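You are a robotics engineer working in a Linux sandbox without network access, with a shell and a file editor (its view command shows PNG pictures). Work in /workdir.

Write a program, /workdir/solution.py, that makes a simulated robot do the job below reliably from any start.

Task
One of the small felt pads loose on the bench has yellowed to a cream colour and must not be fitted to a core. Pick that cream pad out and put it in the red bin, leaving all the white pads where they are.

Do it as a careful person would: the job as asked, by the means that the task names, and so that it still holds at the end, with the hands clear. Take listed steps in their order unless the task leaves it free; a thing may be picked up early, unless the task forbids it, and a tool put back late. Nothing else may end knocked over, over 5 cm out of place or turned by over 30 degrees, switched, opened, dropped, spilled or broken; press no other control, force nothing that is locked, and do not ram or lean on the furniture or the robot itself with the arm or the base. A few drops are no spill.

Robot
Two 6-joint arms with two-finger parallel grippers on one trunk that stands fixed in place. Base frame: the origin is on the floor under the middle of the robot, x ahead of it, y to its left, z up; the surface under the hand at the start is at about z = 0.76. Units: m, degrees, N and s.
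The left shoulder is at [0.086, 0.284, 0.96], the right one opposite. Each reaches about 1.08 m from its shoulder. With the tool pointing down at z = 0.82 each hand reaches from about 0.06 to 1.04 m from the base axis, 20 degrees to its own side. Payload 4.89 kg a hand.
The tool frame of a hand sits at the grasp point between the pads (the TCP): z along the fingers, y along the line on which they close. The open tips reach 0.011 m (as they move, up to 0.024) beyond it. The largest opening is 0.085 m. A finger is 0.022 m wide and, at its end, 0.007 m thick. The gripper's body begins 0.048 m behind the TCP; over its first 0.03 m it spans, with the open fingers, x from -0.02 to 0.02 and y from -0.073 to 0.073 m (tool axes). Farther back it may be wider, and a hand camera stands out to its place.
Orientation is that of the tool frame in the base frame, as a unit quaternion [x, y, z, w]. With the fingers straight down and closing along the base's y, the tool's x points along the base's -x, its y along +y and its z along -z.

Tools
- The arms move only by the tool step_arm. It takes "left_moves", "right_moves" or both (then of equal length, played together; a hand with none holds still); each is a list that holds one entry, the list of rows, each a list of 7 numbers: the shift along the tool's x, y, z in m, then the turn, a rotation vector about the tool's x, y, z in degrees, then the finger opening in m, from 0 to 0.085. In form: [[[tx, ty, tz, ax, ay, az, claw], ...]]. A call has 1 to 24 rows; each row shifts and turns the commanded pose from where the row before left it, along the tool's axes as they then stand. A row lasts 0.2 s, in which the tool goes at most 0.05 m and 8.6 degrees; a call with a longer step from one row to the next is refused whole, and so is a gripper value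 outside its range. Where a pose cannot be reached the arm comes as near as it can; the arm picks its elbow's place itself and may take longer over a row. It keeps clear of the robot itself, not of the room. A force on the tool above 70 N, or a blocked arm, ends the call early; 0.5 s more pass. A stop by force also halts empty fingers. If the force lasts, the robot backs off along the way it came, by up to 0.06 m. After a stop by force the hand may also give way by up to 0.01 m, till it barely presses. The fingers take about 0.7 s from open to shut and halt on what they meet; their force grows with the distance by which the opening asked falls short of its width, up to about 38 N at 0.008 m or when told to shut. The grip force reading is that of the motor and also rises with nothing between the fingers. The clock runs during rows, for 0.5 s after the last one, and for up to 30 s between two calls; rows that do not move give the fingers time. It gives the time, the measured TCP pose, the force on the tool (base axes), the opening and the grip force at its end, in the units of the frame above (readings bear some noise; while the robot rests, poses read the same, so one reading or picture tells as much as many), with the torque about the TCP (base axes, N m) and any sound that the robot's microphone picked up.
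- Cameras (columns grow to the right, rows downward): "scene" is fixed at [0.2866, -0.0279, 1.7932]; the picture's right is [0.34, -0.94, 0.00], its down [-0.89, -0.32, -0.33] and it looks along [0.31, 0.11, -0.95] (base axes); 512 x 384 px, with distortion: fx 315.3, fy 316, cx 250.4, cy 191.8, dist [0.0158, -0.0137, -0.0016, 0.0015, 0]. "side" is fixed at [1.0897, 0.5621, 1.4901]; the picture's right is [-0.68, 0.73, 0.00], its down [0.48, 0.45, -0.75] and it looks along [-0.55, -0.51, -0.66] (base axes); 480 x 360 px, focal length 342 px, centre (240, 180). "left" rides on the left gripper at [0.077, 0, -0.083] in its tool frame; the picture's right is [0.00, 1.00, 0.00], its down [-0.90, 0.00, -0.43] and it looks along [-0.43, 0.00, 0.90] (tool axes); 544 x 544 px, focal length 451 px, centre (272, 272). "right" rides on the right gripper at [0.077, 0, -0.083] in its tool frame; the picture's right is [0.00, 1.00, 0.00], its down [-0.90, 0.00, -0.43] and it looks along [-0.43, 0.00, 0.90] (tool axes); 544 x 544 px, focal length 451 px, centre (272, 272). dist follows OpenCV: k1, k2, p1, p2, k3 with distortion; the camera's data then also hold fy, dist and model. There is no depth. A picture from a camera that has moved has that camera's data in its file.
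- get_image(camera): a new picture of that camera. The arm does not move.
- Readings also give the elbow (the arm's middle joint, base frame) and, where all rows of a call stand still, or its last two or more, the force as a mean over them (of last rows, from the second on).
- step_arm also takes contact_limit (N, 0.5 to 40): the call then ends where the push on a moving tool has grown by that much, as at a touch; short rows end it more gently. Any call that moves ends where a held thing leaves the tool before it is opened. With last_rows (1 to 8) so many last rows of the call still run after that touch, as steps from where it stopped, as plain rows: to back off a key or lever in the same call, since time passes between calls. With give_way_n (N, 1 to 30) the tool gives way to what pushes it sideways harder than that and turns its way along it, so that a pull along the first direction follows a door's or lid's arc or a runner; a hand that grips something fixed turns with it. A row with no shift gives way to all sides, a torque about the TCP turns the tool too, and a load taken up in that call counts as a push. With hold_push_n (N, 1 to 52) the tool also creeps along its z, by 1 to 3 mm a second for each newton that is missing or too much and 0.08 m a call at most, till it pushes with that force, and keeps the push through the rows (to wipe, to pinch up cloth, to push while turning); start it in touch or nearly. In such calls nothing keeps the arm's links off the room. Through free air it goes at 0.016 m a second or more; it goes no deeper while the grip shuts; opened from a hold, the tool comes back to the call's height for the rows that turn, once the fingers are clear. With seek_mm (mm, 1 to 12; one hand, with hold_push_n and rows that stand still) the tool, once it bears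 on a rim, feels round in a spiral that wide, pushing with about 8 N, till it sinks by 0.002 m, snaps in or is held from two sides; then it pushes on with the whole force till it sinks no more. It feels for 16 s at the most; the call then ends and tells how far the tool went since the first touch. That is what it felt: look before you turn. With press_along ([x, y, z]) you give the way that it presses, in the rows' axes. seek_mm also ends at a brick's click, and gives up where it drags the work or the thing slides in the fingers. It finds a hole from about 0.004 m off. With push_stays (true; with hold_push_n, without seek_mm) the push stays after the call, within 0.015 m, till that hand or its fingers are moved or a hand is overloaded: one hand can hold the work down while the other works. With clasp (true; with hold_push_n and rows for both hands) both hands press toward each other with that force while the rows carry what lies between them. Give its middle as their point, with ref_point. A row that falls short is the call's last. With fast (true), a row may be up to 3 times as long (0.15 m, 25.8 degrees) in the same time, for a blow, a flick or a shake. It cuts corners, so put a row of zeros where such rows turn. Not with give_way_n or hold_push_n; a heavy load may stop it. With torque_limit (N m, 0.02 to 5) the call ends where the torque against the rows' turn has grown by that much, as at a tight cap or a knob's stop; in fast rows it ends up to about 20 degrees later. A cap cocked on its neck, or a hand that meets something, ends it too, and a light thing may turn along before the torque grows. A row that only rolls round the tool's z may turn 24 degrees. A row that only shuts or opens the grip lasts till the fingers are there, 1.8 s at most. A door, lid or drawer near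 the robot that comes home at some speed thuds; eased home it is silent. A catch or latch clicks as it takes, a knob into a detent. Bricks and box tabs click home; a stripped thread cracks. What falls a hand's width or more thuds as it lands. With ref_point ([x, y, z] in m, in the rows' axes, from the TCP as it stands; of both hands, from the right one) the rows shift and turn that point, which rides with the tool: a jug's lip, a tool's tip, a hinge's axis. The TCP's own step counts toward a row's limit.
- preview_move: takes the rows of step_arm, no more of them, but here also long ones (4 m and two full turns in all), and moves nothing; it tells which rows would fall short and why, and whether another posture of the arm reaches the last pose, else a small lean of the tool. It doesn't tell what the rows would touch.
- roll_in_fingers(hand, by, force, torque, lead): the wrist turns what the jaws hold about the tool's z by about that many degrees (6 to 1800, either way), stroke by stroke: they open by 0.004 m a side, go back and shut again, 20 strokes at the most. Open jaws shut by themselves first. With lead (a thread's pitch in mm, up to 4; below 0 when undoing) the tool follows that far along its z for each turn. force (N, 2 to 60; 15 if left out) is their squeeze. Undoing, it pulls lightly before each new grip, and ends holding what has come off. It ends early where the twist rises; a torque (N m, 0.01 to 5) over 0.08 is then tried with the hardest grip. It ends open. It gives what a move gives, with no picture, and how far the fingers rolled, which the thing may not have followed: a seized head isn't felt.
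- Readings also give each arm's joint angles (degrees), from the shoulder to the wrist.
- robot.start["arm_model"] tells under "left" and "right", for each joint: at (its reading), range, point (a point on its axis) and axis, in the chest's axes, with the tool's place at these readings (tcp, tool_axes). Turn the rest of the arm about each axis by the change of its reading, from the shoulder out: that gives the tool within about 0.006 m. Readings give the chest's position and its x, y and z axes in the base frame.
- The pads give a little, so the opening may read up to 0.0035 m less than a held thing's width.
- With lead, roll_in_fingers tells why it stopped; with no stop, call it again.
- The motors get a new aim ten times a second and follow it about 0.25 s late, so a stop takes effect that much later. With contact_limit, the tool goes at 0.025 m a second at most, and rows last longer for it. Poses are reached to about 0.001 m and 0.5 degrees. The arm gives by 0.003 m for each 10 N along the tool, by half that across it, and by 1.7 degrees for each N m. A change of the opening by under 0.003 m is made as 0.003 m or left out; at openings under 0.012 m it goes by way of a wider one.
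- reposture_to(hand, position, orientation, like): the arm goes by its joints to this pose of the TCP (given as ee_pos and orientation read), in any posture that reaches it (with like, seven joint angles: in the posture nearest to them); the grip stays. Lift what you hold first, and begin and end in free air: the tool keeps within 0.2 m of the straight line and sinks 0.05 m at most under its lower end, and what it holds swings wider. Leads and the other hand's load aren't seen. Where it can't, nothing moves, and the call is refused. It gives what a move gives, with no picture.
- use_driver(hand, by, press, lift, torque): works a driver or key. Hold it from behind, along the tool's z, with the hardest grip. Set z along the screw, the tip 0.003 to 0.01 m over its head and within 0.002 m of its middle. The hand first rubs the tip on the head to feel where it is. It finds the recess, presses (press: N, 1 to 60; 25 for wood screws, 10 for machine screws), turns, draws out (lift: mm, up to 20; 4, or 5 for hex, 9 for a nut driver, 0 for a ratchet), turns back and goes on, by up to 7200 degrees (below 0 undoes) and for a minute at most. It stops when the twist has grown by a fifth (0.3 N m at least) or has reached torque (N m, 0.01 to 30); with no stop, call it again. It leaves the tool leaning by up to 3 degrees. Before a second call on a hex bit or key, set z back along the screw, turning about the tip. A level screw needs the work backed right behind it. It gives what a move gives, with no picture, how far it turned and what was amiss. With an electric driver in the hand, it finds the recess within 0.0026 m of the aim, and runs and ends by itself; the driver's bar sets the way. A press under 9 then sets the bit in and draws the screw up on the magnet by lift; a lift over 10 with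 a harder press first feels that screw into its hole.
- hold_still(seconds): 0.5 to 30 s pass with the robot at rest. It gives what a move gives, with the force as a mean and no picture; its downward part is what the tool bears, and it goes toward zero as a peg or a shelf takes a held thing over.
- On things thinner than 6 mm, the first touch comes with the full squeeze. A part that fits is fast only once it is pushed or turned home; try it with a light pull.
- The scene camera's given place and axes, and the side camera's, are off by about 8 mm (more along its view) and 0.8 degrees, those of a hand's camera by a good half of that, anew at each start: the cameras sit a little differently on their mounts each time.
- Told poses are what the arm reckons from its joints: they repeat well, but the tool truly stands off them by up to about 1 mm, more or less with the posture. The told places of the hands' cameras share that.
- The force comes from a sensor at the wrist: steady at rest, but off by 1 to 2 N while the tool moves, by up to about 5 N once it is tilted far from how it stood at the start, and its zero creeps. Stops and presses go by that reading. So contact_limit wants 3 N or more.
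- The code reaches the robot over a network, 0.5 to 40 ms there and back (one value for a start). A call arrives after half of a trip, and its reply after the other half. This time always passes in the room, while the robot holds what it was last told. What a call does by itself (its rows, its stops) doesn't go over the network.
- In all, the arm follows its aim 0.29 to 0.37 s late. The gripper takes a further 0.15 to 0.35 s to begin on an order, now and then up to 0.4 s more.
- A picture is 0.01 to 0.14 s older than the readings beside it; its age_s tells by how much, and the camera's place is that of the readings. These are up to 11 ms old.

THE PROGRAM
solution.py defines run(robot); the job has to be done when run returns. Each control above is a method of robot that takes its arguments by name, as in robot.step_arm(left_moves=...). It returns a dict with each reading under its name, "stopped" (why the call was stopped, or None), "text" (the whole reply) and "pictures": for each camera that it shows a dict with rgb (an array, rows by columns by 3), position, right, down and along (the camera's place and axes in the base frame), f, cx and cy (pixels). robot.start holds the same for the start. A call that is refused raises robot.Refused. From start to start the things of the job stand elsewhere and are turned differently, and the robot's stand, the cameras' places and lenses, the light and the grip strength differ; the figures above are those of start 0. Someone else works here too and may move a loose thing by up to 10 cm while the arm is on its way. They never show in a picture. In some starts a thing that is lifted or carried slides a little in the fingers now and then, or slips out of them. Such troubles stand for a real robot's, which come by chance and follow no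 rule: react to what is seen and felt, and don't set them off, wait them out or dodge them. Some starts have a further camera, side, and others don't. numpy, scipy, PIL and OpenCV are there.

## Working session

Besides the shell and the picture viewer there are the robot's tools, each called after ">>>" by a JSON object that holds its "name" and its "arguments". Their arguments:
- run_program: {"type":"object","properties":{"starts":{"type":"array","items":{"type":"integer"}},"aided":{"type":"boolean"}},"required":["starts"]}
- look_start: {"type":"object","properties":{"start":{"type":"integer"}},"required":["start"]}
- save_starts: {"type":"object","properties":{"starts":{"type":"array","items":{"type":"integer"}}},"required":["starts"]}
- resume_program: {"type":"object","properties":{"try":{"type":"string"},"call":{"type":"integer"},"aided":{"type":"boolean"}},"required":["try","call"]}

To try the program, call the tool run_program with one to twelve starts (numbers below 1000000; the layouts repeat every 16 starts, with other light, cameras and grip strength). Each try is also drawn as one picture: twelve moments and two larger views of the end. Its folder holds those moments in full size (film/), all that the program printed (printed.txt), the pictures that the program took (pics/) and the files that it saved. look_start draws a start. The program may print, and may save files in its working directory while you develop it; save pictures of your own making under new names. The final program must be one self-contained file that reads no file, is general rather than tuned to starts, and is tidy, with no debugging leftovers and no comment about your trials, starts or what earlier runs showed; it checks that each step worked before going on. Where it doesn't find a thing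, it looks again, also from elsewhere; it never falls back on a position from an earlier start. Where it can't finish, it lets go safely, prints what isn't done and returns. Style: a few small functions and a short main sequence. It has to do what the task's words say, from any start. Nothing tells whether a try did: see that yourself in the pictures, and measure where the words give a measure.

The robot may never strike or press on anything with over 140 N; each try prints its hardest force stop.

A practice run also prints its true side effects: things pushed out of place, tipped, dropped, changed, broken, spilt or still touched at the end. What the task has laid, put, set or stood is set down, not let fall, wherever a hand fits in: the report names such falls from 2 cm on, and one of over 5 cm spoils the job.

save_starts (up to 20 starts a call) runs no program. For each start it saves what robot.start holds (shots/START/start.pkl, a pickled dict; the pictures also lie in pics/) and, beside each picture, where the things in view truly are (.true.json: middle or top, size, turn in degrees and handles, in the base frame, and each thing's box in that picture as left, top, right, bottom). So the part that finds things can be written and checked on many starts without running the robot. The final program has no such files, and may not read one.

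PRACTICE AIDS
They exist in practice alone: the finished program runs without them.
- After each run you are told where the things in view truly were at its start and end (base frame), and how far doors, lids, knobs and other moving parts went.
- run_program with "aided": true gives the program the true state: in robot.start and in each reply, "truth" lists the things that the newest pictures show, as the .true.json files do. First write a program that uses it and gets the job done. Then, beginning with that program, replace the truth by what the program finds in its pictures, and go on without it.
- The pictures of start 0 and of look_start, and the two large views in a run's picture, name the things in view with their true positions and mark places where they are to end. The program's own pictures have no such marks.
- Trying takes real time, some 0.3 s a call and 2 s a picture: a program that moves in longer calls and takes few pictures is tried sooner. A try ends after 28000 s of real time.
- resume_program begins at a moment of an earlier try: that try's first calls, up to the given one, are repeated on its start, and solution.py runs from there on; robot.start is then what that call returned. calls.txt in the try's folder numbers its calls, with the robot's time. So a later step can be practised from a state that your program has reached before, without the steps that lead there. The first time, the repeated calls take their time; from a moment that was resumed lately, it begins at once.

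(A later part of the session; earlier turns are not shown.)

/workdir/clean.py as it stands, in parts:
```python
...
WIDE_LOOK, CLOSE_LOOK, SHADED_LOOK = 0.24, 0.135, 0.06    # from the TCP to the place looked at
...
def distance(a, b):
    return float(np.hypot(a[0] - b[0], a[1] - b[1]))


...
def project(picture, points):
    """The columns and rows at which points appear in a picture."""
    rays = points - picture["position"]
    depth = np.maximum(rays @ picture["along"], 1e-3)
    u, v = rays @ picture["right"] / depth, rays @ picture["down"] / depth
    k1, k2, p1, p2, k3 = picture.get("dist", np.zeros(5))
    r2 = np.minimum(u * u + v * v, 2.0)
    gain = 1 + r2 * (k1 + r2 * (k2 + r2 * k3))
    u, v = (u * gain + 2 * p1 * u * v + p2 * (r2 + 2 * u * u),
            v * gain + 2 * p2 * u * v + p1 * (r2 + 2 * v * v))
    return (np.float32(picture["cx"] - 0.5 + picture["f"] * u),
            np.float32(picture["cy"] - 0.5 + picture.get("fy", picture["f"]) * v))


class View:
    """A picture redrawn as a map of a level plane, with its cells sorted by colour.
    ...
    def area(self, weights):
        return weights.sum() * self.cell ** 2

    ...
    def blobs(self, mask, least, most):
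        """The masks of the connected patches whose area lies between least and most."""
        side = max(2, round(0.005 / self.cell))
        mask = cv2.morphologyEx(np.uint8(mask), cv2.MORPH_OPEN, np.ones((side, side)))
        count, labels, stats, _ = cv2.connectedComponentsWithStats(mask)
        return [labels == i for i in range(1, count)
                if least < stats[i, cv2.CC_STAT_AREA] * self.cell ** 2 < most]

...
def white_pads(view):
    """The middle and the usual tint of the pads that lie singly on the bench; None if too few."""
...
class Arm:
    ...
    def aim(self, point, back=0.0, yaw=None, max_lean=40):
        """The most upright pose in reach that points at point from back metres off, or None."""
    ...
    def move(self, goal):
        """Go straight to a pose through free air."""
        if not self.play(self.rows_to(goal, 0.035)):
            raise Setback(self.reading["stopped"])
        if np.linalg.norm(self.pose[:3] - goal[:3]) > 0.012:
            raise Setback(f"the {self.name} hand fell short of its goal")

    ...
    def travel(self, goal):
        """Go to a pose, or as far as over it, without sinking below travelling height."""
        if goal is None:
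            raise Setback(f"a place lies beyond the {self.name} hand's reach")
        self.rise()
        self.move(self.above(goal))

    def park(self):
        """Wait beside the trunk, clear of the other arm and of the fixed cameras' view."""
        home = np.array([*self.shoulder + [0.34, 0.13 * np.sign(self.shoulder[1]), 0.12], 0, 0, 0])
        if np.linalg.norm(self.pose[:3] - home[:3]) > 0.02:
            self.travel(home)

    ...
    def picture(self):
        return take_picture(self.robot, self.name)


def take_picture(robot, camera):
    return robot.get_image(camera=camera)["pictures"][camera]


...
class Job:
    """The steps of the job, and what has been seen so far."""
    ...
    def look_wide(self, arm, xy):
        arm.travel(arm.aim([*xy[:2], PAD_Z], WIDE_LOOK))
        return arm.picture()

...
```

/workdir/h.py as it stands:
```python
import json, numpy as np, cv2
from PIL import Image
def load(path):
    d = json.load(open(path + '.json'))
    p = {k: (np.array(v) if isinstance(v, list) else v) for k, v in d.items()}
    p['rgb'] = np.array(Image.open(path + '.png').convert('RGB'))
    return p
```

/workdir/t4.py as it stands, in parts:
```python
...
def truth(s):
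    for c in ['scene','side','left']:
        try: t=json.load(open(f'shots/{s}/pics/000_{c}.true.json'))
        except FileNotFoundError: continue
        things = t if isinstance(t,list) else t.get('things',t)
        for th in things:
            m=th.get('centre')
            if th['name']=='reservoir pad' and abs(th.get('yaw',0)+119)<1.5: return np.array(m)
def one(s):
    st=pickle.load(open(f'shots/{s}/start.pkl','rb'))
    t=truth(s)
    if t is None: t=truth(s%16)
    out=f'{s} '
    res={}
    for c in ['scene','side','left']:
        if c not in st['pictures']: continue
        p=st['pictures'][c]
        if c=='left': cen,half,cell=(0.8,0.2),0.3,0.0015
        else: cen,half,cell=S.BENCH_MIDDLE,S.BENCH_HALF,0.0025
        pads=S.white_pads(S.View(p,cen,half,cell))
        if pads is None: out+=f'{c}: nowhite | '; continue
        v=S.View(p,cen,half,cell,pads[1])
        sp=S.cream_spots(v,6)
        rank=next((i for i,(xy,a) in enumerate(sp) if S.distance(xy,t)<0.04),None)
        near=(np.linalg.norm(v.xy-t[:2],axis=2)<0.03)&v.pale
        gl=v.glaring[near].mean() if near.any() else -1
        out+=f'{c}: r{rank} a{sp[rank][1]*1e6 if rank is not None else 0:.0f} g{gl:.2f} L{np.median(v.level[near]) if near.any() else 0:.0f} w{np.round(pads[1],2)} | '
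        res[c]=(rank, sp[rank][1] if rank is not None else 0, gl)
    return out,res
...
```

View /workdir/s318.png

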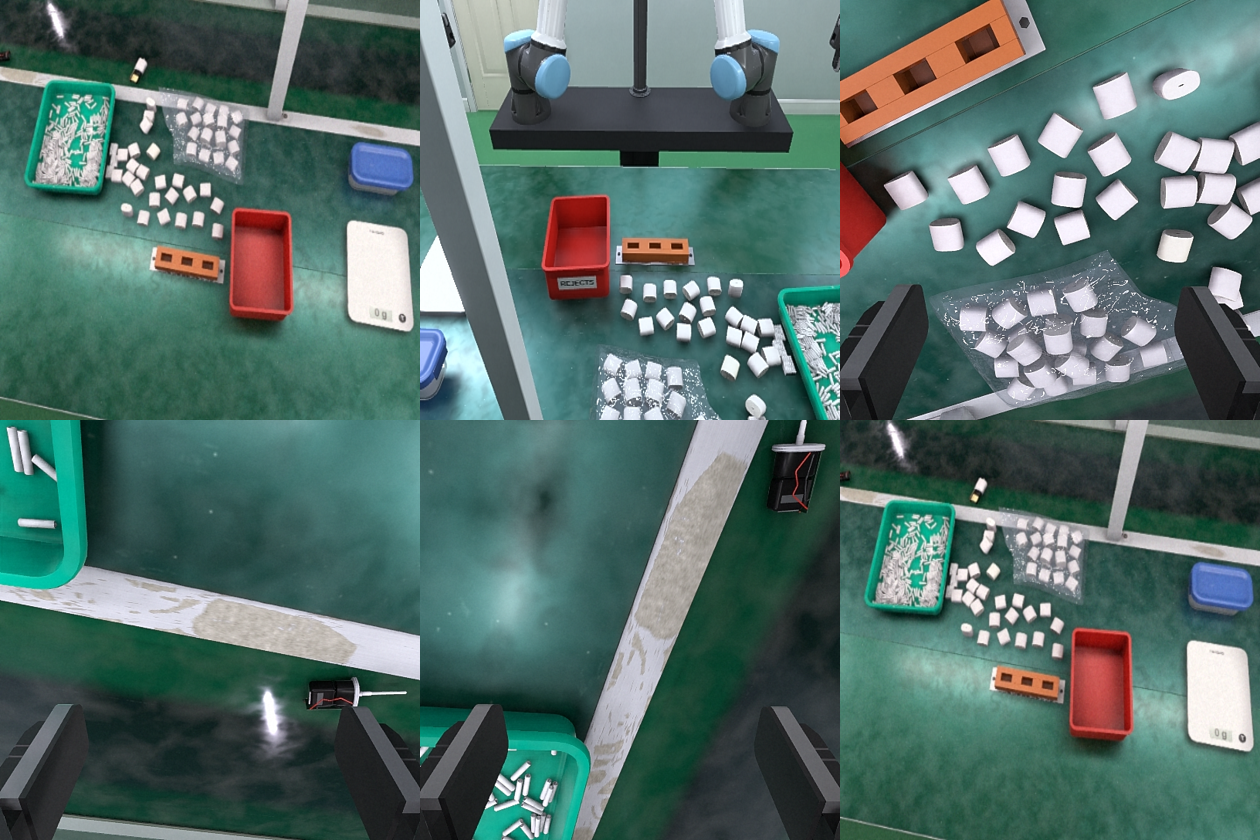

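View /workdir/s367.png

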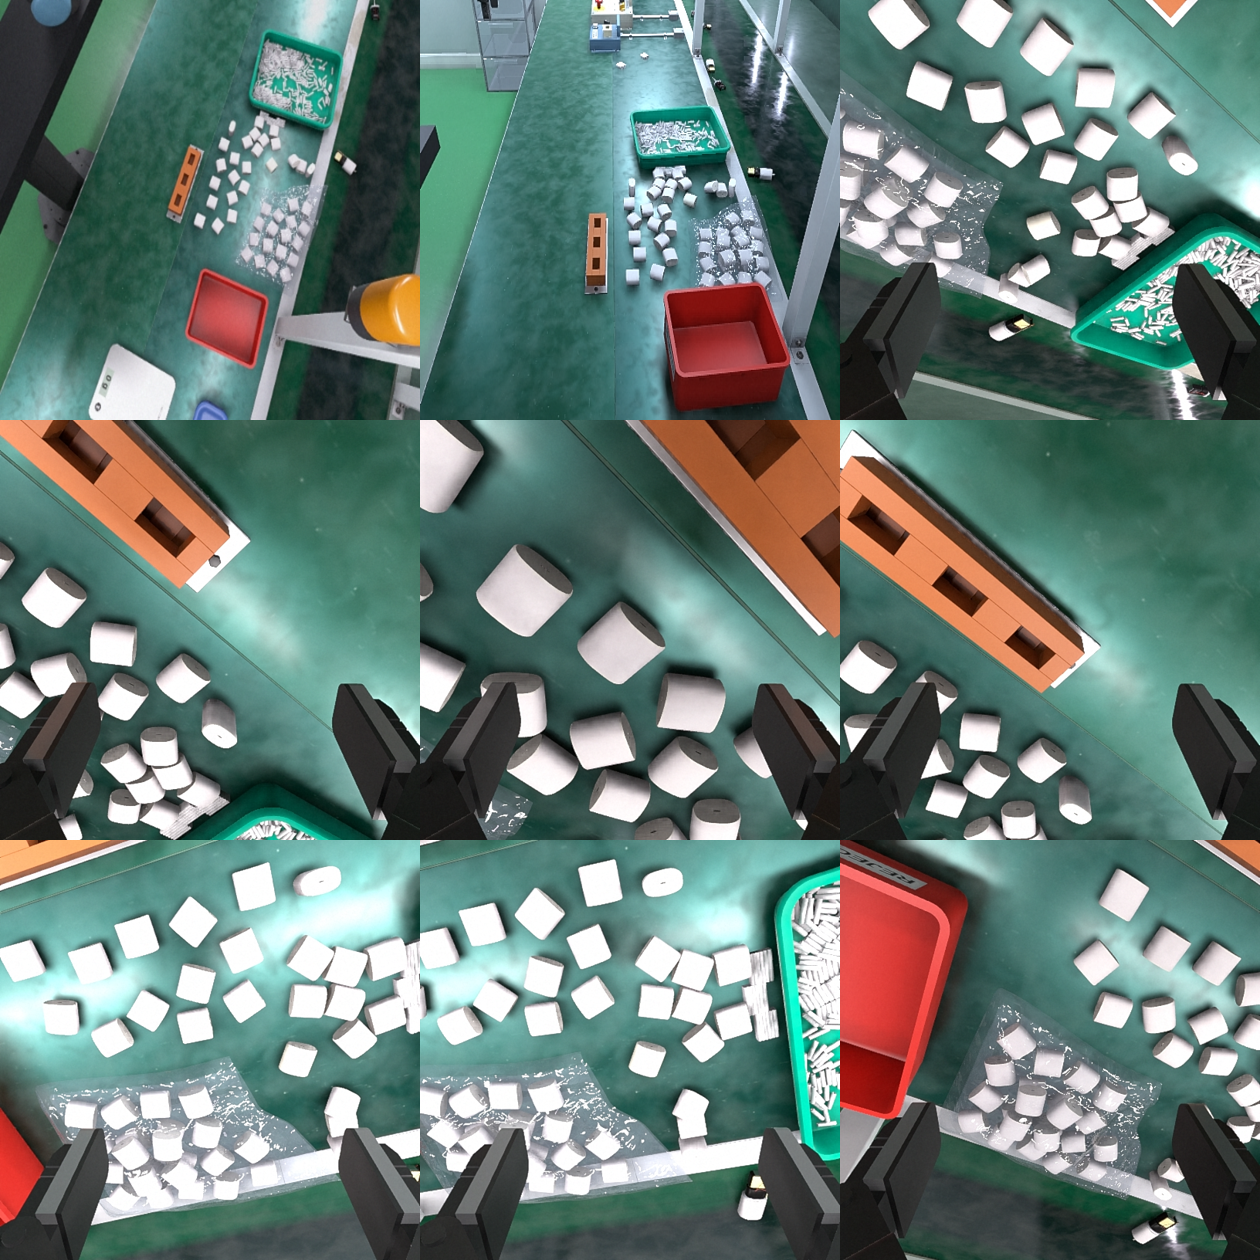

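```bash
cd /workdir && python -c "import matplotlib; print(matplotlib.__version__)"; cat > t5.py <<'EOF'
import pickle, sys
from h import *
import clean as S
from t4 import truth
# scatter of yellowness over level for the cream pad (red) and single white pads (blue)
def panel(p, t, title):
    W,H=420,300
    im=np.full((H,W,3),255,np.uint8)
    v=S.View(p,t[:2]+[-0.08,-0.08],0.22,0.001)
    pads=S.white_pads(v)
    green=v.tint[...,1]-v.tint[...,0]
    pts=[]
    for blob in v.blobs(v.seen&~v.bench,500e-6,2200e-6):
        c=v.xy[blob].mean(0)
        blob=S.ndimage.binary_erosion(blob,iterations=2)
        pts.append((S.distance(c,t)<0.025,blob))
    for iscream,blob in sorted(pts,key=lambda a:a[0]):
        x=((v.level[blob]-50)*2).astype(int); y=(200-v.tint[blob].mean(1)*1000).astype(int)
        ok=(x>=0)&(x<W)&(y>=0)&(y<H)
        im[y[ok],x[ok]]=(255,0,0) if iscream else (0,0,255)
    for yy in (-0.05,0,0.05,0.1,0.15): im[int(200-yy*1000),::4]=0
    for L in (100,150,200,250): im[::4,(L-50)*2]=0
    cv2.putText(im,title,(5,15),0,0.5,(0,0,0))
    return im
ims=[]
for s in [312,318,336,367,398,325,300,303]:
    st=pickle.load(open(f'shots/{s}/start.pkl','rb'))
    ims.append(panel(st['pictures']['left'],truth(s%16),f'{s} left'))
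for n in ['008_right','022_left','036_left','042_left']:
    ims.append(panel(load('runs/012_start367/pics/'+n),truth(15),'367 '+n))
Image.fromarray(np.vstack([np.hstack(ims[i:i+3]) for i in range(0,12,3)])).save('scat.png')
EOF
python t5.py
```

```text
Traceback (most recent call last):
  File "<string>", line 1, in <module>
    import matplotlib; print(matplotlib.__version__)
    ^^^^^^^^^^^^^^^^^
ModuleNotFoundError: No module named 'matplotlib'
```

View /workdir/scat.png

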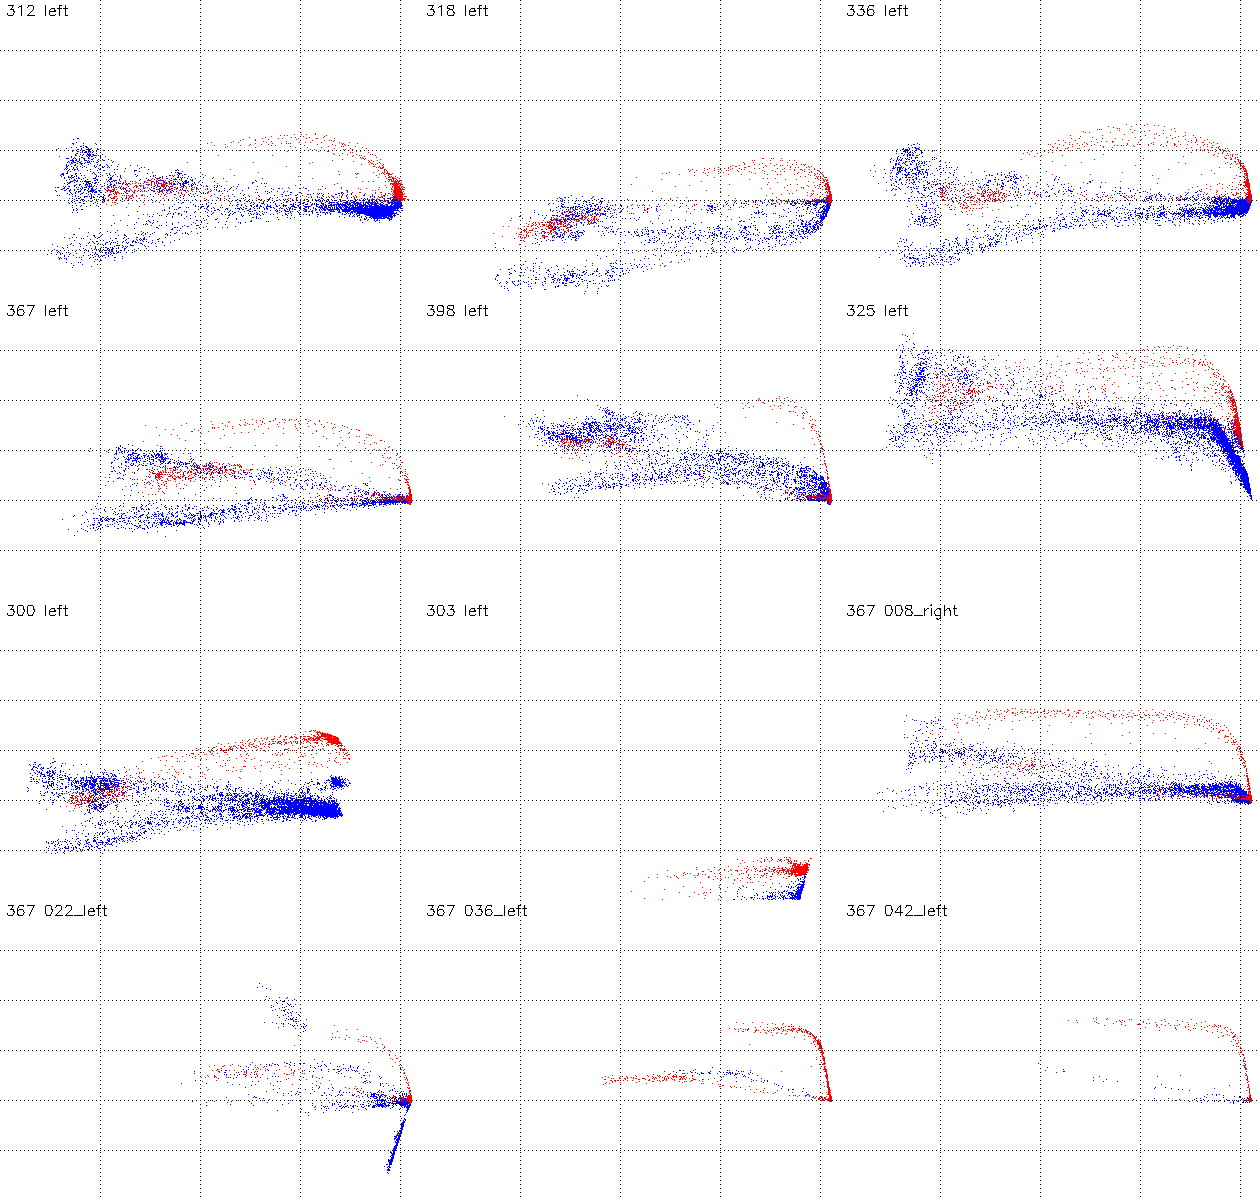

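```bash
cd /workdir && cp clean.py clean_v1.py && cat > collect_tail.py <<'EOF'


def run(robot):
    job = Job(robot)
    left, right = job.arms
    t = robot.start["truth"]
    things = t if isinstance(t, list) else t.get("things", t)
    if isinstance(things, dict):
        things = [x for v in things.values() for x in (v if isinstance(v, list) else v["things"])]
    c = np.array(next(x["centre"] for x in things if x["name"] == "reservoir pad" and abs(x["yaw"] + 119) < 1.5))
    heap = c + [-0.13, -0.09, 0]
    left.park(); right.park()
    take_picture(robot, "scene")
    if "side" in robot.start["pictures"]: take_picture(robot, "side")
    job.look_wide(left, heap)
    for yaw in (None, 61, 115, -29):
        pose = left.aim(c, CLOSE_LOOK, None if yaw is None else np.radians(yaw))
        left.travel(pose); left.picture()
        left.move(left.aim(c, SHADED_LOOK, pose[3])); left.picture()
    for off, yaw in (([-0.16, -0.11, 0], None), ([-0.1, 0.05, 0], 1.0), ([0.13, 0.4, 0], None)):
        left.travel(left.aim(c + off, CLOSE_LOOK, yaw)); left.picture()
    left.park()
    job.look_wide(right, heap)
    for off in ([-0.16, -0.11, 0], [0, 0, 0], [0.13, -0.65, 0]):
        pose = right.aim(c + off, CLOSE_LOOK)
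        if pose is not None:
            right.travel(pose); right.picture()
    right.park()
EOF
cat clean.py collect_tail.py > solution.py
```

```text
(no output)
```

>>> {"name": "run_program", "arguments": {"starts": [312,318,336,367,398,325,303,378,342,350,324,372], "aided": true}}

```text
start 312: the program ran to its end; ended at 66 s after 42 calls; force stops 0; side effects: none; picture: runs/013_start312/film.png
truly, at the start (base frame, m): reservoir pad middle [0.912, 0.196, 0.769], turned -119.0 degrees; reject bin middle [0.569, -0.171, 0.802], turned 147.0 degrees; reservoir pad middle [0.75, 0.24, 0.775], turned -90.0 degrees; reservoir pad middle [0.74, 0.19, 0.769], turned -90.0 degrees; reservoir pad middle [0.752, 0.132, 0.769], turned 35.0 degrees; wick sleeve middle [0.797, 0.355, 0.773], turned -102.0 degrees; wick sleeve middle [0.798, 0.36, 0.773], turned -104.0 degrees; reservoir pad middle [0.788, 0.167, 0.769], turned 100.0 degrees; reservoir pad middle [0.812, 0.226, 0.769], turned -46.0 degrees; wick sleeve middle [0.811, 0.364, 0.768], turned -56.0 degrees; reservoir pad middle [0.829, 0.255, 0.769], turned -30.0 degrees; reservoir pad middle [0.75, 0.08, 0.769], turned -90.0 degrees; wick sleeve middle [0.812, 0.354, 0.765], turned -45.0 degrees; wick sleeve middle [0.808, 0.377, 0.768], turned -23.0 degrees; reservoir pad middle [0.832, 0.292, 0.769], turned 5.0 degrees; wick sleeve middle [0.806, 0.399, 0.768], turned -31.0 degrees
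truly, at the end (base frame, m): reservoir pad middle [0.912, 0.196, 0.769], turned -119.0 degrees; reject bin middle [0.569, -0.171, 0.802], turned 147.0 degrees; bench scale tare button middle [0.624, -0.535, 0.779], slid to -0.0 (shut 0.0, open 0.002); batch card middle [0.66, -0.68, 0.761], turned -86.0 degrees; bench scale middle [0.71, -0.48, 0.769], turned -90.0 degrees
truly, parts that move: bench scale tare button slides from 0 (shut) to 2 (open) mm: -0 at the start, -0 to -0 on the way, -0 at the end

start 318: the program ran to its end; ended at 65 s after 42 calls; force stops 0; side effects: none; picture: runs/013_start318/film.png
truly, at the start (base frame, m): reservoir pad middle [0.862, 0.196, 0.769], turned -119.0 degrees; reject bin middle [0.621, -0.152, 0.802], turned 94.0 degrees; reservoir pad middle [0.7, 0.24, 0.775], turned -90.0 degrees; reservoir pad middle [0.69, 0.19, 0.769], turned -90.0 degrees; wick sleeve middle [0.747, 0.355, 0.773], turned -102.0 degrees; wick sleeve middle [0.748, 0.36, 0.773], turned -104.0 degrees; wick sleeve middle [0.751, 0.369, 0.77], turned -105.0 degrees; reservoir pad middle [0.702, 0.132, 0.769], turned 35.0 degrees; wick sleeve middle [0.761, 0.364, 0.768], turned -56.0 degrees; reservoir pad middle [0.762, 0.226, 0.769], turned -46.0 degrees; wick sleeve middle [0.758, 0.377, 0.768], turned -23.0 degrees; wick sleeve middle [0.762, 0.354, 0.765], turned -45.0 degrees; reservoir pad middle [0.738, 0.167, 0.769], turned 100.0 degrees; wick sleeve middle [0.74, 0.444, 0.776], turned 18.0 degrees; reservoir pad middle [0.779, 0.255, 0.769], turned -30.0 degrees; wick sleeve middle [0.756, 0.399, 0.768], turned -31.0 degrees
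truly, at the end (base frame, m): reservoir pad middle [0.862, 0.196, 0.769], turned -119.0 degrees; reject bin middle [0.621, -0.152, 0.802], turned 94.0 degrees; bench scale tare button middle [0.574, -0.535, 0.779], slid to -0.0 (shut 0.0, open 0.002); batch card middle [0.61, -0.68, 0.761], turned -86.0 degrees; bench scale middle [0.66, -0.48, 0.769], turned -90.0 degrees
truly, parts that move: bench scale tare button slides from 0 (shut) to 2 (open) mm: -0 at the start, -0 to -0 on the way, -0 at the end

start 336: the program ran to its end; ended at 63 s after 42 calls; force stops 0; side effects: none; picture: runs/013_start336/film.png
truly, at the start (base frame, m): reservoir pad middle [0.912, 0.246, 0.769], turned -119.0 degrees; reject bin middle [0.507, -0.175, 0.802], turned -52.0 degrees; reservoir pad middle [0.74, 0.24, 0.769], turned -90.0 degrees; reservoir pad middle [0.75, 0.29, 0.775], turned -90.0 degrees; bench scale middle [0.71, -0.43, 0.769], turned -90.0 degrees; reservoir pad middle [0.752, 0.182, 0.769], turned 35.0 degrees; bench scale tare button middle [0.624, -0.485, 0.779], slid to -0.0 (shut 0.0, open 0.002); reservoir pad middle [0.75, 0.13, 0.769], turned -90.0 degrees; reservoir pad middle [0.788, 0.217, 0.769], turned 100.0 degrees; reservoir pad middle [0.812, 0.276, 0.769], turned -46.0 degrees; reservoir pad middle [0.805, 0.168, 0.769], turned 60.0 degrees; reservoir pad middle [0.76, 0.08, 0.769], turned -90.0 degrees; reservoir pad middle [0.829, 0.305, 0.769], turned -30.0 degrees; reservoir pad middle [0.835, 0.208, 0.769], turned 20.0 degrees; reservoir pad middle [0.832, 0.342, 0.769], turned 5.0 degrees; wick sleeve middle [0.798, 0.41, 0.773], turned -104.0 degrees
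truly, at the end (base frame, m): reservoir pad middle [0.912, 0.246, 0.769], turned -119.0 degrees; reject bin middle [0.507, -0.175, 0.802], turned -52.0 degrees; bench scale tare button middle [0.624, -0.485, 0.779], slid to -0.0 (shut 0.0, open 0.002); batch card middle [0.66, -0.63, 0.761], turned -86.0 degrees
truly, parts that move: bench scale tare button slides from 0 (shut) to 2 (open) mm: -0 at the start, -0 to -0 on the way, -0 at the end

start 367: the program ran to its end; ended at 66 s after 42 calls; force stops 0; side effects: none; picture: runs/013_start367/film.png
truly, at the start (base frame, m): reservoir pad middle [0.962, 0.246, 0.769], turned -119.0 degrees; reject bin middle [0.954, -0.164, 0.802], turned -87.0 degrees; reservoir pad middle [0.79, 0.24, 0.769], turned -90.0 degrees; reservoir pad middle [0.8, 0.29, 0.775], turned -90.0 degrees; reservoir pad middle [0.802, 0.182, 0.769], turned 35.0 degrees; reservoir pad middle [0.8, 0.13, 0.769], turned -90.0 degrees; reservoir pad middle [0.838, 0.217, 0.769], turned 100.0 degrees; reservoir pad middle [0.81, 0.08, 0.769], turned -90.0 degrees
truly, at the end (base frame, m): reservoir pad middle [0.962, 0.246, 0.769], turned -119.0 degrees; reject bin middle [0.954, -0.164, 0.802], turned -87.0 degrees; bench scale tare button middle [0.674, -0.485, 0.779], slid to -0.0 (shut 0.0, open 0.002)
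truly, parts that move: bench scale tare button slides from 0 (shut) to 2 (open) mm: -0 at the start, -0 to -0 on the way, -0 at the end

start 398: the program ran to its end; ended at 64 s after 42 calls; force stops 0; side effects: none; picture: runs/013_start398/film.png
truly, at the start (base frame, m): reservoir pad middle [0.862, 0.196, 0.769], turned -119.0 degrees; reject bin middle [0.621, -0.152, 0.802], turned 94.0 degrees; reservoir pad middle [0.69, -0.03, 0.769], turned -90.0 degrees; reservoir pad middle [0.75, -0.02, 0.769], turned 70.0 degrees; reservoir pad middle [0.7, 0.24, 0.775], turned -90.0 degrees; bench scale middle [0.66, -0.48, 0.769], turned -90.0 degrees; reservoir pad middle [0.69, 0.19, 0.769], turned -90.0 degrees; reservoir pad middle [0.71, 0.03, 0.769], turned -90.0 degrees; reservoir pad middle [0.863, -0.051, 0.769], turned 153.0 degrees; reservoir pad middle [0.702, 0.132, 0.769], turned 35.0 degrees; reservoir pad middle [0.738, 0.167, 0.769], turned 100.0 degrees; reservoir pad middle [0.785, 0.02, 0.769], turned 10.0 degrees; wick sleeve middle [0.747, 0.355, 0.773], turned -102.0 degrees; reservoir pad middle [0.762, 0.226, 0.769], turned -46.0 degrees; wick sleeve middle [0.748, 0.36, 0.773], turned -104.0 degrees; lid middle [0.89, -0.48, 0.819], turned -90.0 degrees
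truly, at the end (base frame, m): reservoir pad middle [0.862, 0.196, 0.769], turned -119.0 degrees; reject bin middle [0.621, -0.152, 0.802], turned 94.0 degrees; bench scale tare button middle [0.574, -0.535, 0.779], slid to -0.0 (shut 0.0, open 0.002); batch card middle [0.61, -0.68, 0.761], turned -86.0 degrees; bench scale middle [0.66, -0.48, 0.769], turned -90.0 degrees
truly, parts that move: bench scale tare button slides from 0 (shut) to 2 (open) mm: -0 at the start, -0 to -0 on the way, -0 at the end

start 325: the program ran to its end; ended at 63 s after 42 calls; force stops 0; side effects: none; picture: runs/013_start325/film.png
truly, at the start (base frame, m): reservoir pad middle [0.912, 0.247, 0.769], turned -119.0 degrees; reject bin middle [0.627, -0.162, 0.802], turned 147.0 degrees; reservoir pad middle [0.75, 0.29, 0.775], turned -90.0 degrees; reservoir pad middle [0.74, 0.24, 0.769], turned -90.0 degrees; reservoir pad middle [0.752, 0.182, 0.769], turned 35.0 degrees; reservoir pad middle [0.788, 0.217, 0.769], turned 100.0 degrees; reservoir pad middle [0.75, 0.13, 0.769], turned -90.0 degrees; reservoir pad middle [0.812, 0.276, 0.769], turned -46.0 degrees; reservoir pad middle [0.805, 0.168, 0.769], turned 60.0 degrees; reservoir pad middle [0.829, 0.305, 0.769], turned -30.0 degrees; wick sleeve middle [0.797, 0.406, 0.773], turned -102.0 degrees; reservoir pad middle [0.76, 0.08, 0.769], turned -90.0 degrees; wick sleeve middle [0.798, 0.411, 0.773], turned -104.0 degrees; reservoir pad middle [0.835, 0.208, 0.769], turned 20.0 degrees; reservoir pad middle [0.832, 0.342, 0.769], turned 5.0 degrees; wick sleeve middle [0.801, 0.42, 0.77], turned -105.0 degrees
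truly, at the end (base frame, m): reservoir pad middle [0.912, 0.247, 0.769], turned -119.0 degrees; reject bin middle [0.627, -0.162, 0.802], turned 147.0 degrees; bench scale tare button middle [0.624, -0.485, 0.779], slid to -0.0 (shut 0.0, open 0.002); batch card middle [0.66, -0.63, 0.761], turned -86.0 degrees
truly, parts that move: bench scale tare button slides from 0 (shut) to 2 (open) mm: -0 at the start, -0 to -0 on the way, -0 at the end

start 303: the program ran to its end; ended at 65 s after 42 calls; force stops 0; side effects: none; picture: runs/013_start303/film.png
truly, at the start (base frame, m): reservoir pad middle [0.962, 0.246, 0.769], turned -119.0 degrees; reject bin middle [0.954, -0.164, 0.802], turned -87.0 degrees; reservoir pad middle [0.8, 0.29, 0.775], turned -90.0 degrees; wick sleeve middle [0.847, 0.405, 0.773], turned -102.0 degrees; wick sleeve middle [0.848, 0.41, 0.773], turned -104.0 degrees; reservoir pad middle [0.79, 0.24, 0.769], turned -90.0 degrees; wick sleeve middle [0.851, 0.419, 0.77], turned -105.0 degrees; wick sleeve middle [0.847, 0.426, 0.766], turned -14.0 degrees; wick sleeve middle [0.861, 0.414, 0.768], turned -56.0 degrees; wick sleeve middle [0.84, 0.494, 0.776], turned 18.0 degrees; wick sleeve middle [0.852, 0.427, 0.765], turned -15.0 degrees; wick sleeve middle [0.858, 0.427, 0.768], turned -23.0 degrees; wick sleeve middle [0.862, 0.404, 0.765], turned -45.0 degrees; wick sleeve middle [0.856, 0.449, 0.768], turned -31.0 degrees; wick sleeve middle [0.861, 0.448, 0.769], turned -13.0 degrees; wick sleeve middle [0.847, 0.497, 0.773], turned 20.0 degrees
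truly, at the end (base frame, m): reservoir pad middle [0.962, 0.246, 0.769], turned -119.0 degrees; reject bin middle [0.954, -0.164, 0.802], turned -87.0 degrees; bench scale tare button middle [0.674, -0.485, 0.779], slid to -0.0 (shut 0.0, open 0.002)
truly, parts that move: bench scale tare button slides from 0 (shut) to 2 (open) mm: -0 at the start, -0 to -0 on the way, -0 at the end

start 378: the program ran to its end; ended at 67 s after 42 calls; force stops 0; side effects: none; picture: runs/013_start378/film.png
truly, at the start (base frame, m): reservoir pad middle [0.962, 0.196, 0.769], turned -119.0 degrees; reject bin middle [0.959, -0.222, 0.802], turned -142.0 degrees
truly, at the end (base frame, m): reservoir pad middle [0.962, 0.196, 0.769], turned -119.0 degrees; reject bin middle [0.959, -0.222, 0.802], turned -142.0 degrees; bench scale tare button middle [0.674, -0.535, 0.779], slid to -0.0 (shut 0.0, open 0.002)
truly, parts that move: bench scale tare button slides from 0 (shut) to 2 (open) mm: -0 at the start, -0 to -0 on the way, -0 at the end

start 342: the program ran to its end; ended at 66 s after 42 calls; force stops 0; side effects: none; picture: runs/013_start342/film.png
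truly, at the start (base frame, m): reservoir pad middle [0.912, 0.247, 0.769], turned -119.0 degrees; reject bin middle [0.626, -0.146, 0.802], turned 130.0 degrees; reservoir pad middle [0.74, 0.24, 0.769], turned -90.0 degrees; reservoir pad middle [0.75, 0.29, 0.775], turned -90.0 degrees; reservoir pad middle [0.752, 0.182, 0.769], turned 35.0 degrees; reservoir pad middle [0.75, 0.13, 0.769], turned -90.0 degrees; reservoir pad middle [0.788, 0.217, 0.769], turned 100.0 degrees; reservoir pad middle [0.805, 0.168, 0.769], turned 60.0 degrees; reservoir pad middle [0.76, 0.08, 0.769], turned -90.0 degrees; reservoir pad middle [0.812, 0.276, 0.769], turned -46.0 degrees; reservoir pad middle [0.835, 0.208, 0.769], turned 20.0 degrees; reservoir pad middle [0.829, 0.305, 0.769], turned -30.0 degrees; reservoir pad middle [0.818, 0.115, 0.769], turned 130.0 degrees; reservoir pad middle [0.74, 0.02, 0.769], turned -90.0 degrees; reservoir pad middle [0.852, 0.267, 0.769], turned -18.0 degrees; reservoir pad middle [0.846, 0.155, 0.769], turned 175.0 degrees
truly, at the end (base frame, m): reservoir pad middle [0.912, 0.247, 0.769], turned -119.0 degrees; reject bin middle [0.626, -0.146, 0.802], turned 130.0 degrees; bench scale tare button middle [0.624, -0.485, 0.779], slid to -0.0 (shut 0.0, open 0.002); batch card middle [0.66, -0.63, 0.761], turned -86.0 degrees
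truly, parts that move: bench scale tare button slides from 0 (shut) to 2 (open) mm: -0 at the start, -0 to -0 on the way, -0 at the end

start 350: the program ran to its end; ended at 62 s after 42 calls; force stops 0; side effects: none; picture: runs/013_start350/film.png
truly, at the start (base frame, m): reservoir pad middle [0.862, 0.196, 0.769], turned -119.0 degrees; reject bin middle [0.621, -0.152, 0.802], turned 94.0 degrees; reservoir pad middle [0.69, -0.03, 0.769], turned -90.0 degrees; reservoir pad middle [0.75, -0.02, 0.769], turned 70.0 degrees; reservoir pad middle [0.7, 0.24, 0.775], turned -90.0 degrees; reservoir pad middle [0.69, 0.19, 0.769], turned -90.0 degrees; reservoir pad middle [0.71, 0.03, 0.769], turned -90.0 degrees; bench scale middle [0.66, -0.48, 0.769], turned -90.0 degrees; reservoir pad middle [0.702, 0.132, 0.769], turned 35.0 degrees; reservoir pad middle [0.785, 0.02, 0.769], turned 10.0 degrees; reservoir pad middle [0.863, -0.051, 0.769], turned 153.0 degrees; reservoir pad middle [0.738, 0.167, 0.769], turned 100.0 degrees; reservoir pad middle [0.762, 0.226, 0.769], turned -46.0 degrees; wick sleeve middle [0.747, 0.355, 0.773], turned -102.0 degrees; wick sleeve middle [0.748, 0.36, 0.773], turned -104.0 degrees; reservoir pad middle [0.779, 0.255, 0.769], turned -30.0 degrees
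truly, at the end (base frame, m): reservoir pad middle [0.862, 0.196, 0.769], turned -119.0 degrees; reject bin middle [0.621, -0.152, 0.802], turned 94.0 degrees; bench scale tare button middle [0.574, -0.535, 0.779], slid to -0.0 (shut 0.0, open 0.002); batch card middle [0.61, -0.68, 0.761], turned -86.0 degrees; bench scale middle [0.66, -0.48, 0.769], turned -90.0 degrees
truly, parts that move: bench scale tare button slides from 0 (shut) to 2 (open) mm: -0 at the start, -0 to -0 on the way, -0 at the end

start 324: the program ran to its end; ended at 66 s after 42 calls; force stops 0; side effects: none; picture: runs/013_start324/film.png
truly, at the start (base frame, m): reservoir pad middle [0.912, 0.196, 0.769], turned -119.0 degrees; reject bin middle [0.663, -0.18, 0.802], turned -171.0 degrees; wick sleeve middle [0.797, 0.355, 0.773], turned -102.0 degrees; wick sleeve middle [0.798, 0.36, 0.773], turned -104.0 degrees; wick sleeve middle [0.79, 0.444, 0.776], turned 18.0 degrees; wick sleeve middle [0.793, 0.348, 0.769], turned -87.0 degrees; wick sleeve middle [0.791, 0.379, 0.767], turned -20.0 degrees; wick sleeve middle [0.801, 0.369, 0.77], turned -105.0 degrees; wick sleeve middle [0.791, 0.401, 0.767], turned 117.0 degrees; wick sleeve middle [0.797, 0.376, 0.766], turned -14.0 degrees; wick sleeve middle [0.79, 0.45, 0.773], turned -154.0 degrees; wick sleeve middle [0.794, 0.396, 0.765], turned -50.0 degrees; wick sleeve middle [0.797, 0.392, 0.765], turned -50.0 degrees; wick sleeve middle [0.791, 0.413, 0.765], turned -59.0 degrees; wick sleeve middle [0.808, 0.377, 0.768], turned -23.0 degrees; wick sleeve middle [0.797, 0.447, 0.773], turned 20.0 degrees
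truly, at the end (base frame, m): reservoir pad middle [0.912, 0.196, 0.769], turned -119.0 degrees; reject bin middle [0.663, -0.18, 0.802], turned -171.0 degrees; bench scale tare button middle [0.624, -0.535, 0.779], slid to -0.0 (shut 0.0, open 0.002); batch card middle [0.66, -0.68, 0.761], turned -86.0 degrees; bench scale middle [0.71, -0.48, 0.769], turned -90.0 degrees
truly, parts that move: bench scale tare button slides from 0 (shut) to 2 (open) mm: -0 at the start, -0 to -0 on the way, -0 at the end

start 372: the program ran to its end; ended at 61 s after 42 calls; force stops 0; side effects: none; picture: runs/013_start372/film.png
truly, at the start (base frame, m): reservoir pad middle [0.912, 0.196, 0.769], turned -119.0 degrees; reject bin middle [0.663, -0.18, 0.802], turned -171.0 degrees; reservoir pad middle [0.74, -0.03, 0.769], turned -90.0 degrees
truly, at the end (base frame, m): reservoir pad middle [0.912, 0.196, 0.769], turned -119.0 degrees; reject bin middle [0.663, -0.18, 0.802], turned -171.0 degrees; bench scale tare button middle [0.624, -0.535, 0.779], slid to -0.0 (shut 0.0, open 0.002); batch card middle [0.66, -0.68, 0.761], turned -86.0 degrees; bench scale middle [0.71, -0.48, 0.769], turned -90.0 degrees
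truly, parts that move: bench scale tare button slides from 0 (shut) to 2 (open) mm: -0 at the start, -0 to -0 on the way, -0 at the end
```

```bash
cd /workdir && cp clean.py solution.py && cat > data.py <<'EOF'
import glob, json, pickle, os, re
from h import *
from t4 import truth
def all_pads():
    """All pads relative to the cream pad."""
    out=[]
    for s in list(range(16))+list(range(300,400)):
        c=truth(s%16)
        for f in glob.glob(f'shots/{s}/pics/*.true.json'):
            for th in json.load(open(f))['things']:
                if th['name']=='reservoir pad':
                    r=np.array(th['centre'])-[c[0],c[1],0]
                    if all(np.linalg.norm(r-o[:3])>0.008 for o in out): out.append(np.array([*r,th['yaw']]))
    return np.array(out)
if not os.path.exists('allpads.npy'): np.save('allpads.npy', all_pads())
PADS=np.load('allpads.npy')
def run_pics(d):
    return sorted(f[:-4] for f in glob.glob(d+'/pics/*.png') if not os.path.basename(f).startswith('000'))
EOF
python - <<'EOF'
from data import *
import clean as S
print(len(PADS))
rows=[]
for d in sorted(glob.glob('runs/013_*')):
    s=int(d.split('start')[1]); t=truth(s%16)
    fs=[f for f in run_pics(d) if f.endswith('left')][:9]
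    row=[]
    for f in fs:
        p=load(f); c,r=S.project(p,t[None]); h=int(0.032*p['f']/np.linalg.norm(p['position']-t))
        im=cv2.getRectSubPix(p['rgb'],(2*h,2*h),(float(c[0]),float(r[0])))
        row.append(cv2.resize(im,(110,110),interpolation=cv2.INTER_AREA))
    row=np.hstack(row); cv2.putText(row,str(s),(2,14),0,0.5,(255,255,0)); rows.append(row)
Image.fromarray(np.vstack(rows)).save('sheet.png')
EOF
```

```text
19
```

View /workdir/sheet.png

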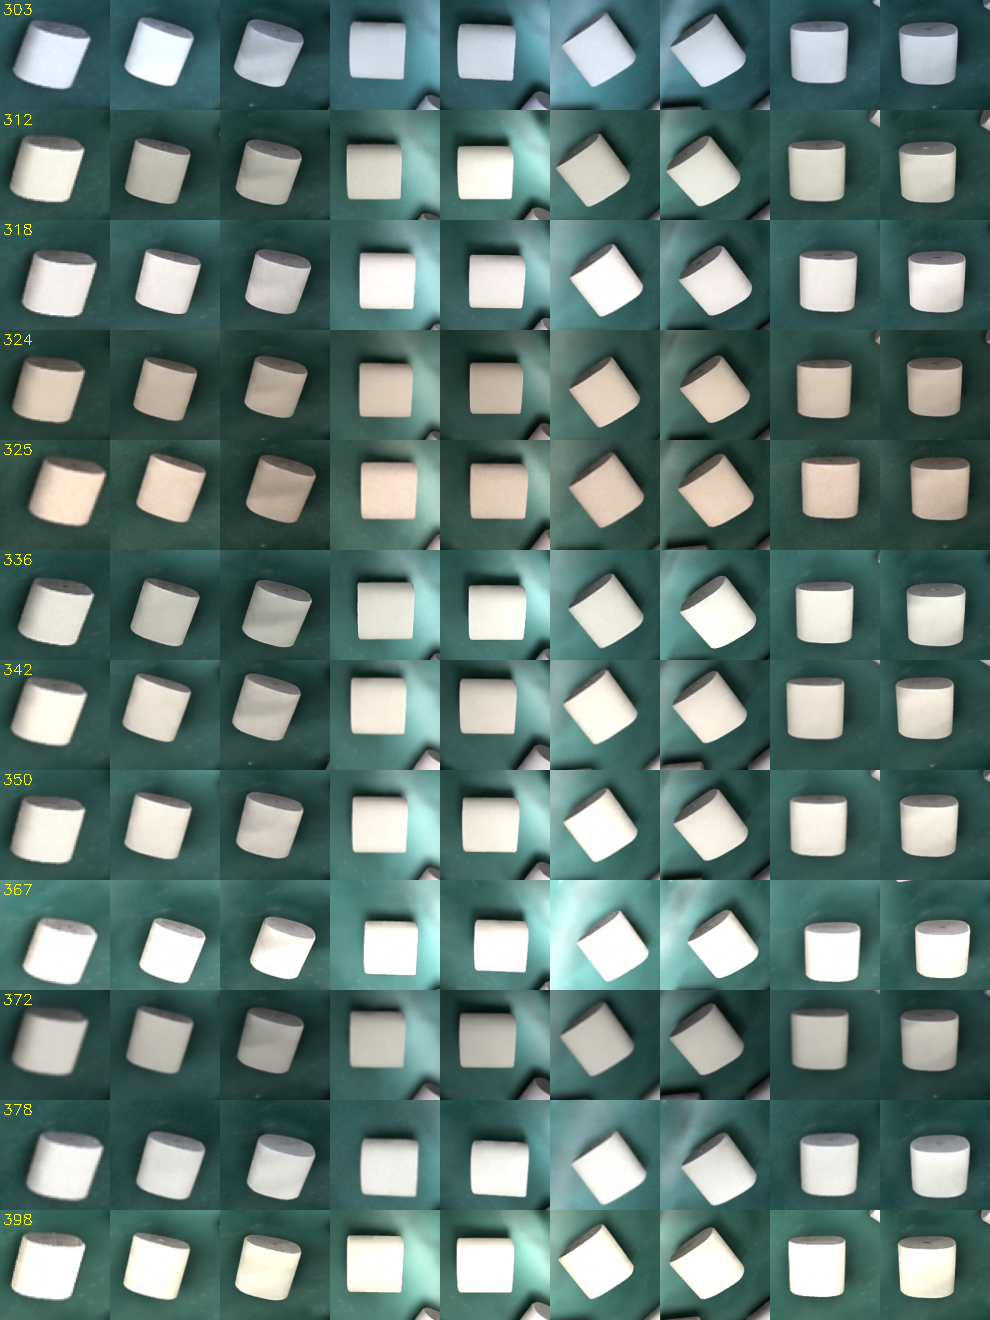

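```bash
cd /workdir && cat > t6.py <<'EOF'
from data import *
import clean as S
from scipy import ndimage
def white2(view, p, safe=232):
    cores=np.zeros_like(view.seen); n=0
    for blob in view.blobs(view.seen & ~view.bench, 700e-6, 2200e-6):
        top = blob & view.pale & (view.level > max(90, 0.68 * view.level[blob].max()))
        if top.sum() > 0.35 * blob.sum() and np.ptp(view.xy[blob], axis=0).max() < 0.06:
            cores |= top & ndimage.binary_erosion(blob, iterations=round(0.003/view.cell)); n+=1
    if n<5: return None
    mx=view.level*np.exp(np.maximum(view.tint.max(2),0))/((np.exp(view.tint).sum(2)+1)/3)
    cells=cores&(mx<safe)
    if view.area(cells)<300e-6: cells=cores&~view.glaring
    return np.median(view.tint[cells],axis=0), view.area(cells)*1e6
for d in sorted(glob.glob('runs/013_*')):
    s=int(d.split('start')[1]); t=truth(s%16)
    fs=[f for f in run_pics(d) if f.endswith('left')]
    p=load(fs[0]); v=S.View(p,t[:2]+[-0.13,-0.09],0.3,0.0015)
    w1=S.white_pads(v); w2=white2(v,p)
    best=None
    for f in fs[1:9]:
        v=S.View(load(f),t,0.008,0.001)
        if best is None or v.level.mean()<best[0]: best=(v.level.mean(), np.median(v.tint.reshape(-1,2),axis=0))
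    print(s, 'L%.0f'%best[0], 'old', np.round(best[1]-w1[1],3) if w1 else None, 'new', np.round(best[1]-w2[0],3), round(w2[1]))
EOF
python t6.py
```

```text
303 L195 old [0.048 0.057] new [0.054 0.069] 799
312 L165 old [0.063 0.072] new [0.062 0.075] 5522
318 L198 old [0.063 0.064] new [0.059 0.07 ] 1483
324 L166 old [0.063 0.075] new [0.062 0.075] 10557
325 L159 old [0.068 0.077] new [0.066 0.078] 1357
336 L166 old [0.055 0.069] new [0.055 0.071] 6122
342 L184 old [0.066 0.073] new [0.063 0.077] 1526
350 L203 old [0.071 0.07 ] new [0.065 0.076] 1485
367 L208 old [ 0.014 -0.001] new [-0.024 -0.006] 313
372 L158 old [0.065 0.072] new [0.064 0.073] 10609
378 L193 old [0.063 0.061] new [0.065 0.069] 1469
398 L245 old [0.087 0.073] new [0.051 0.073] 394
```

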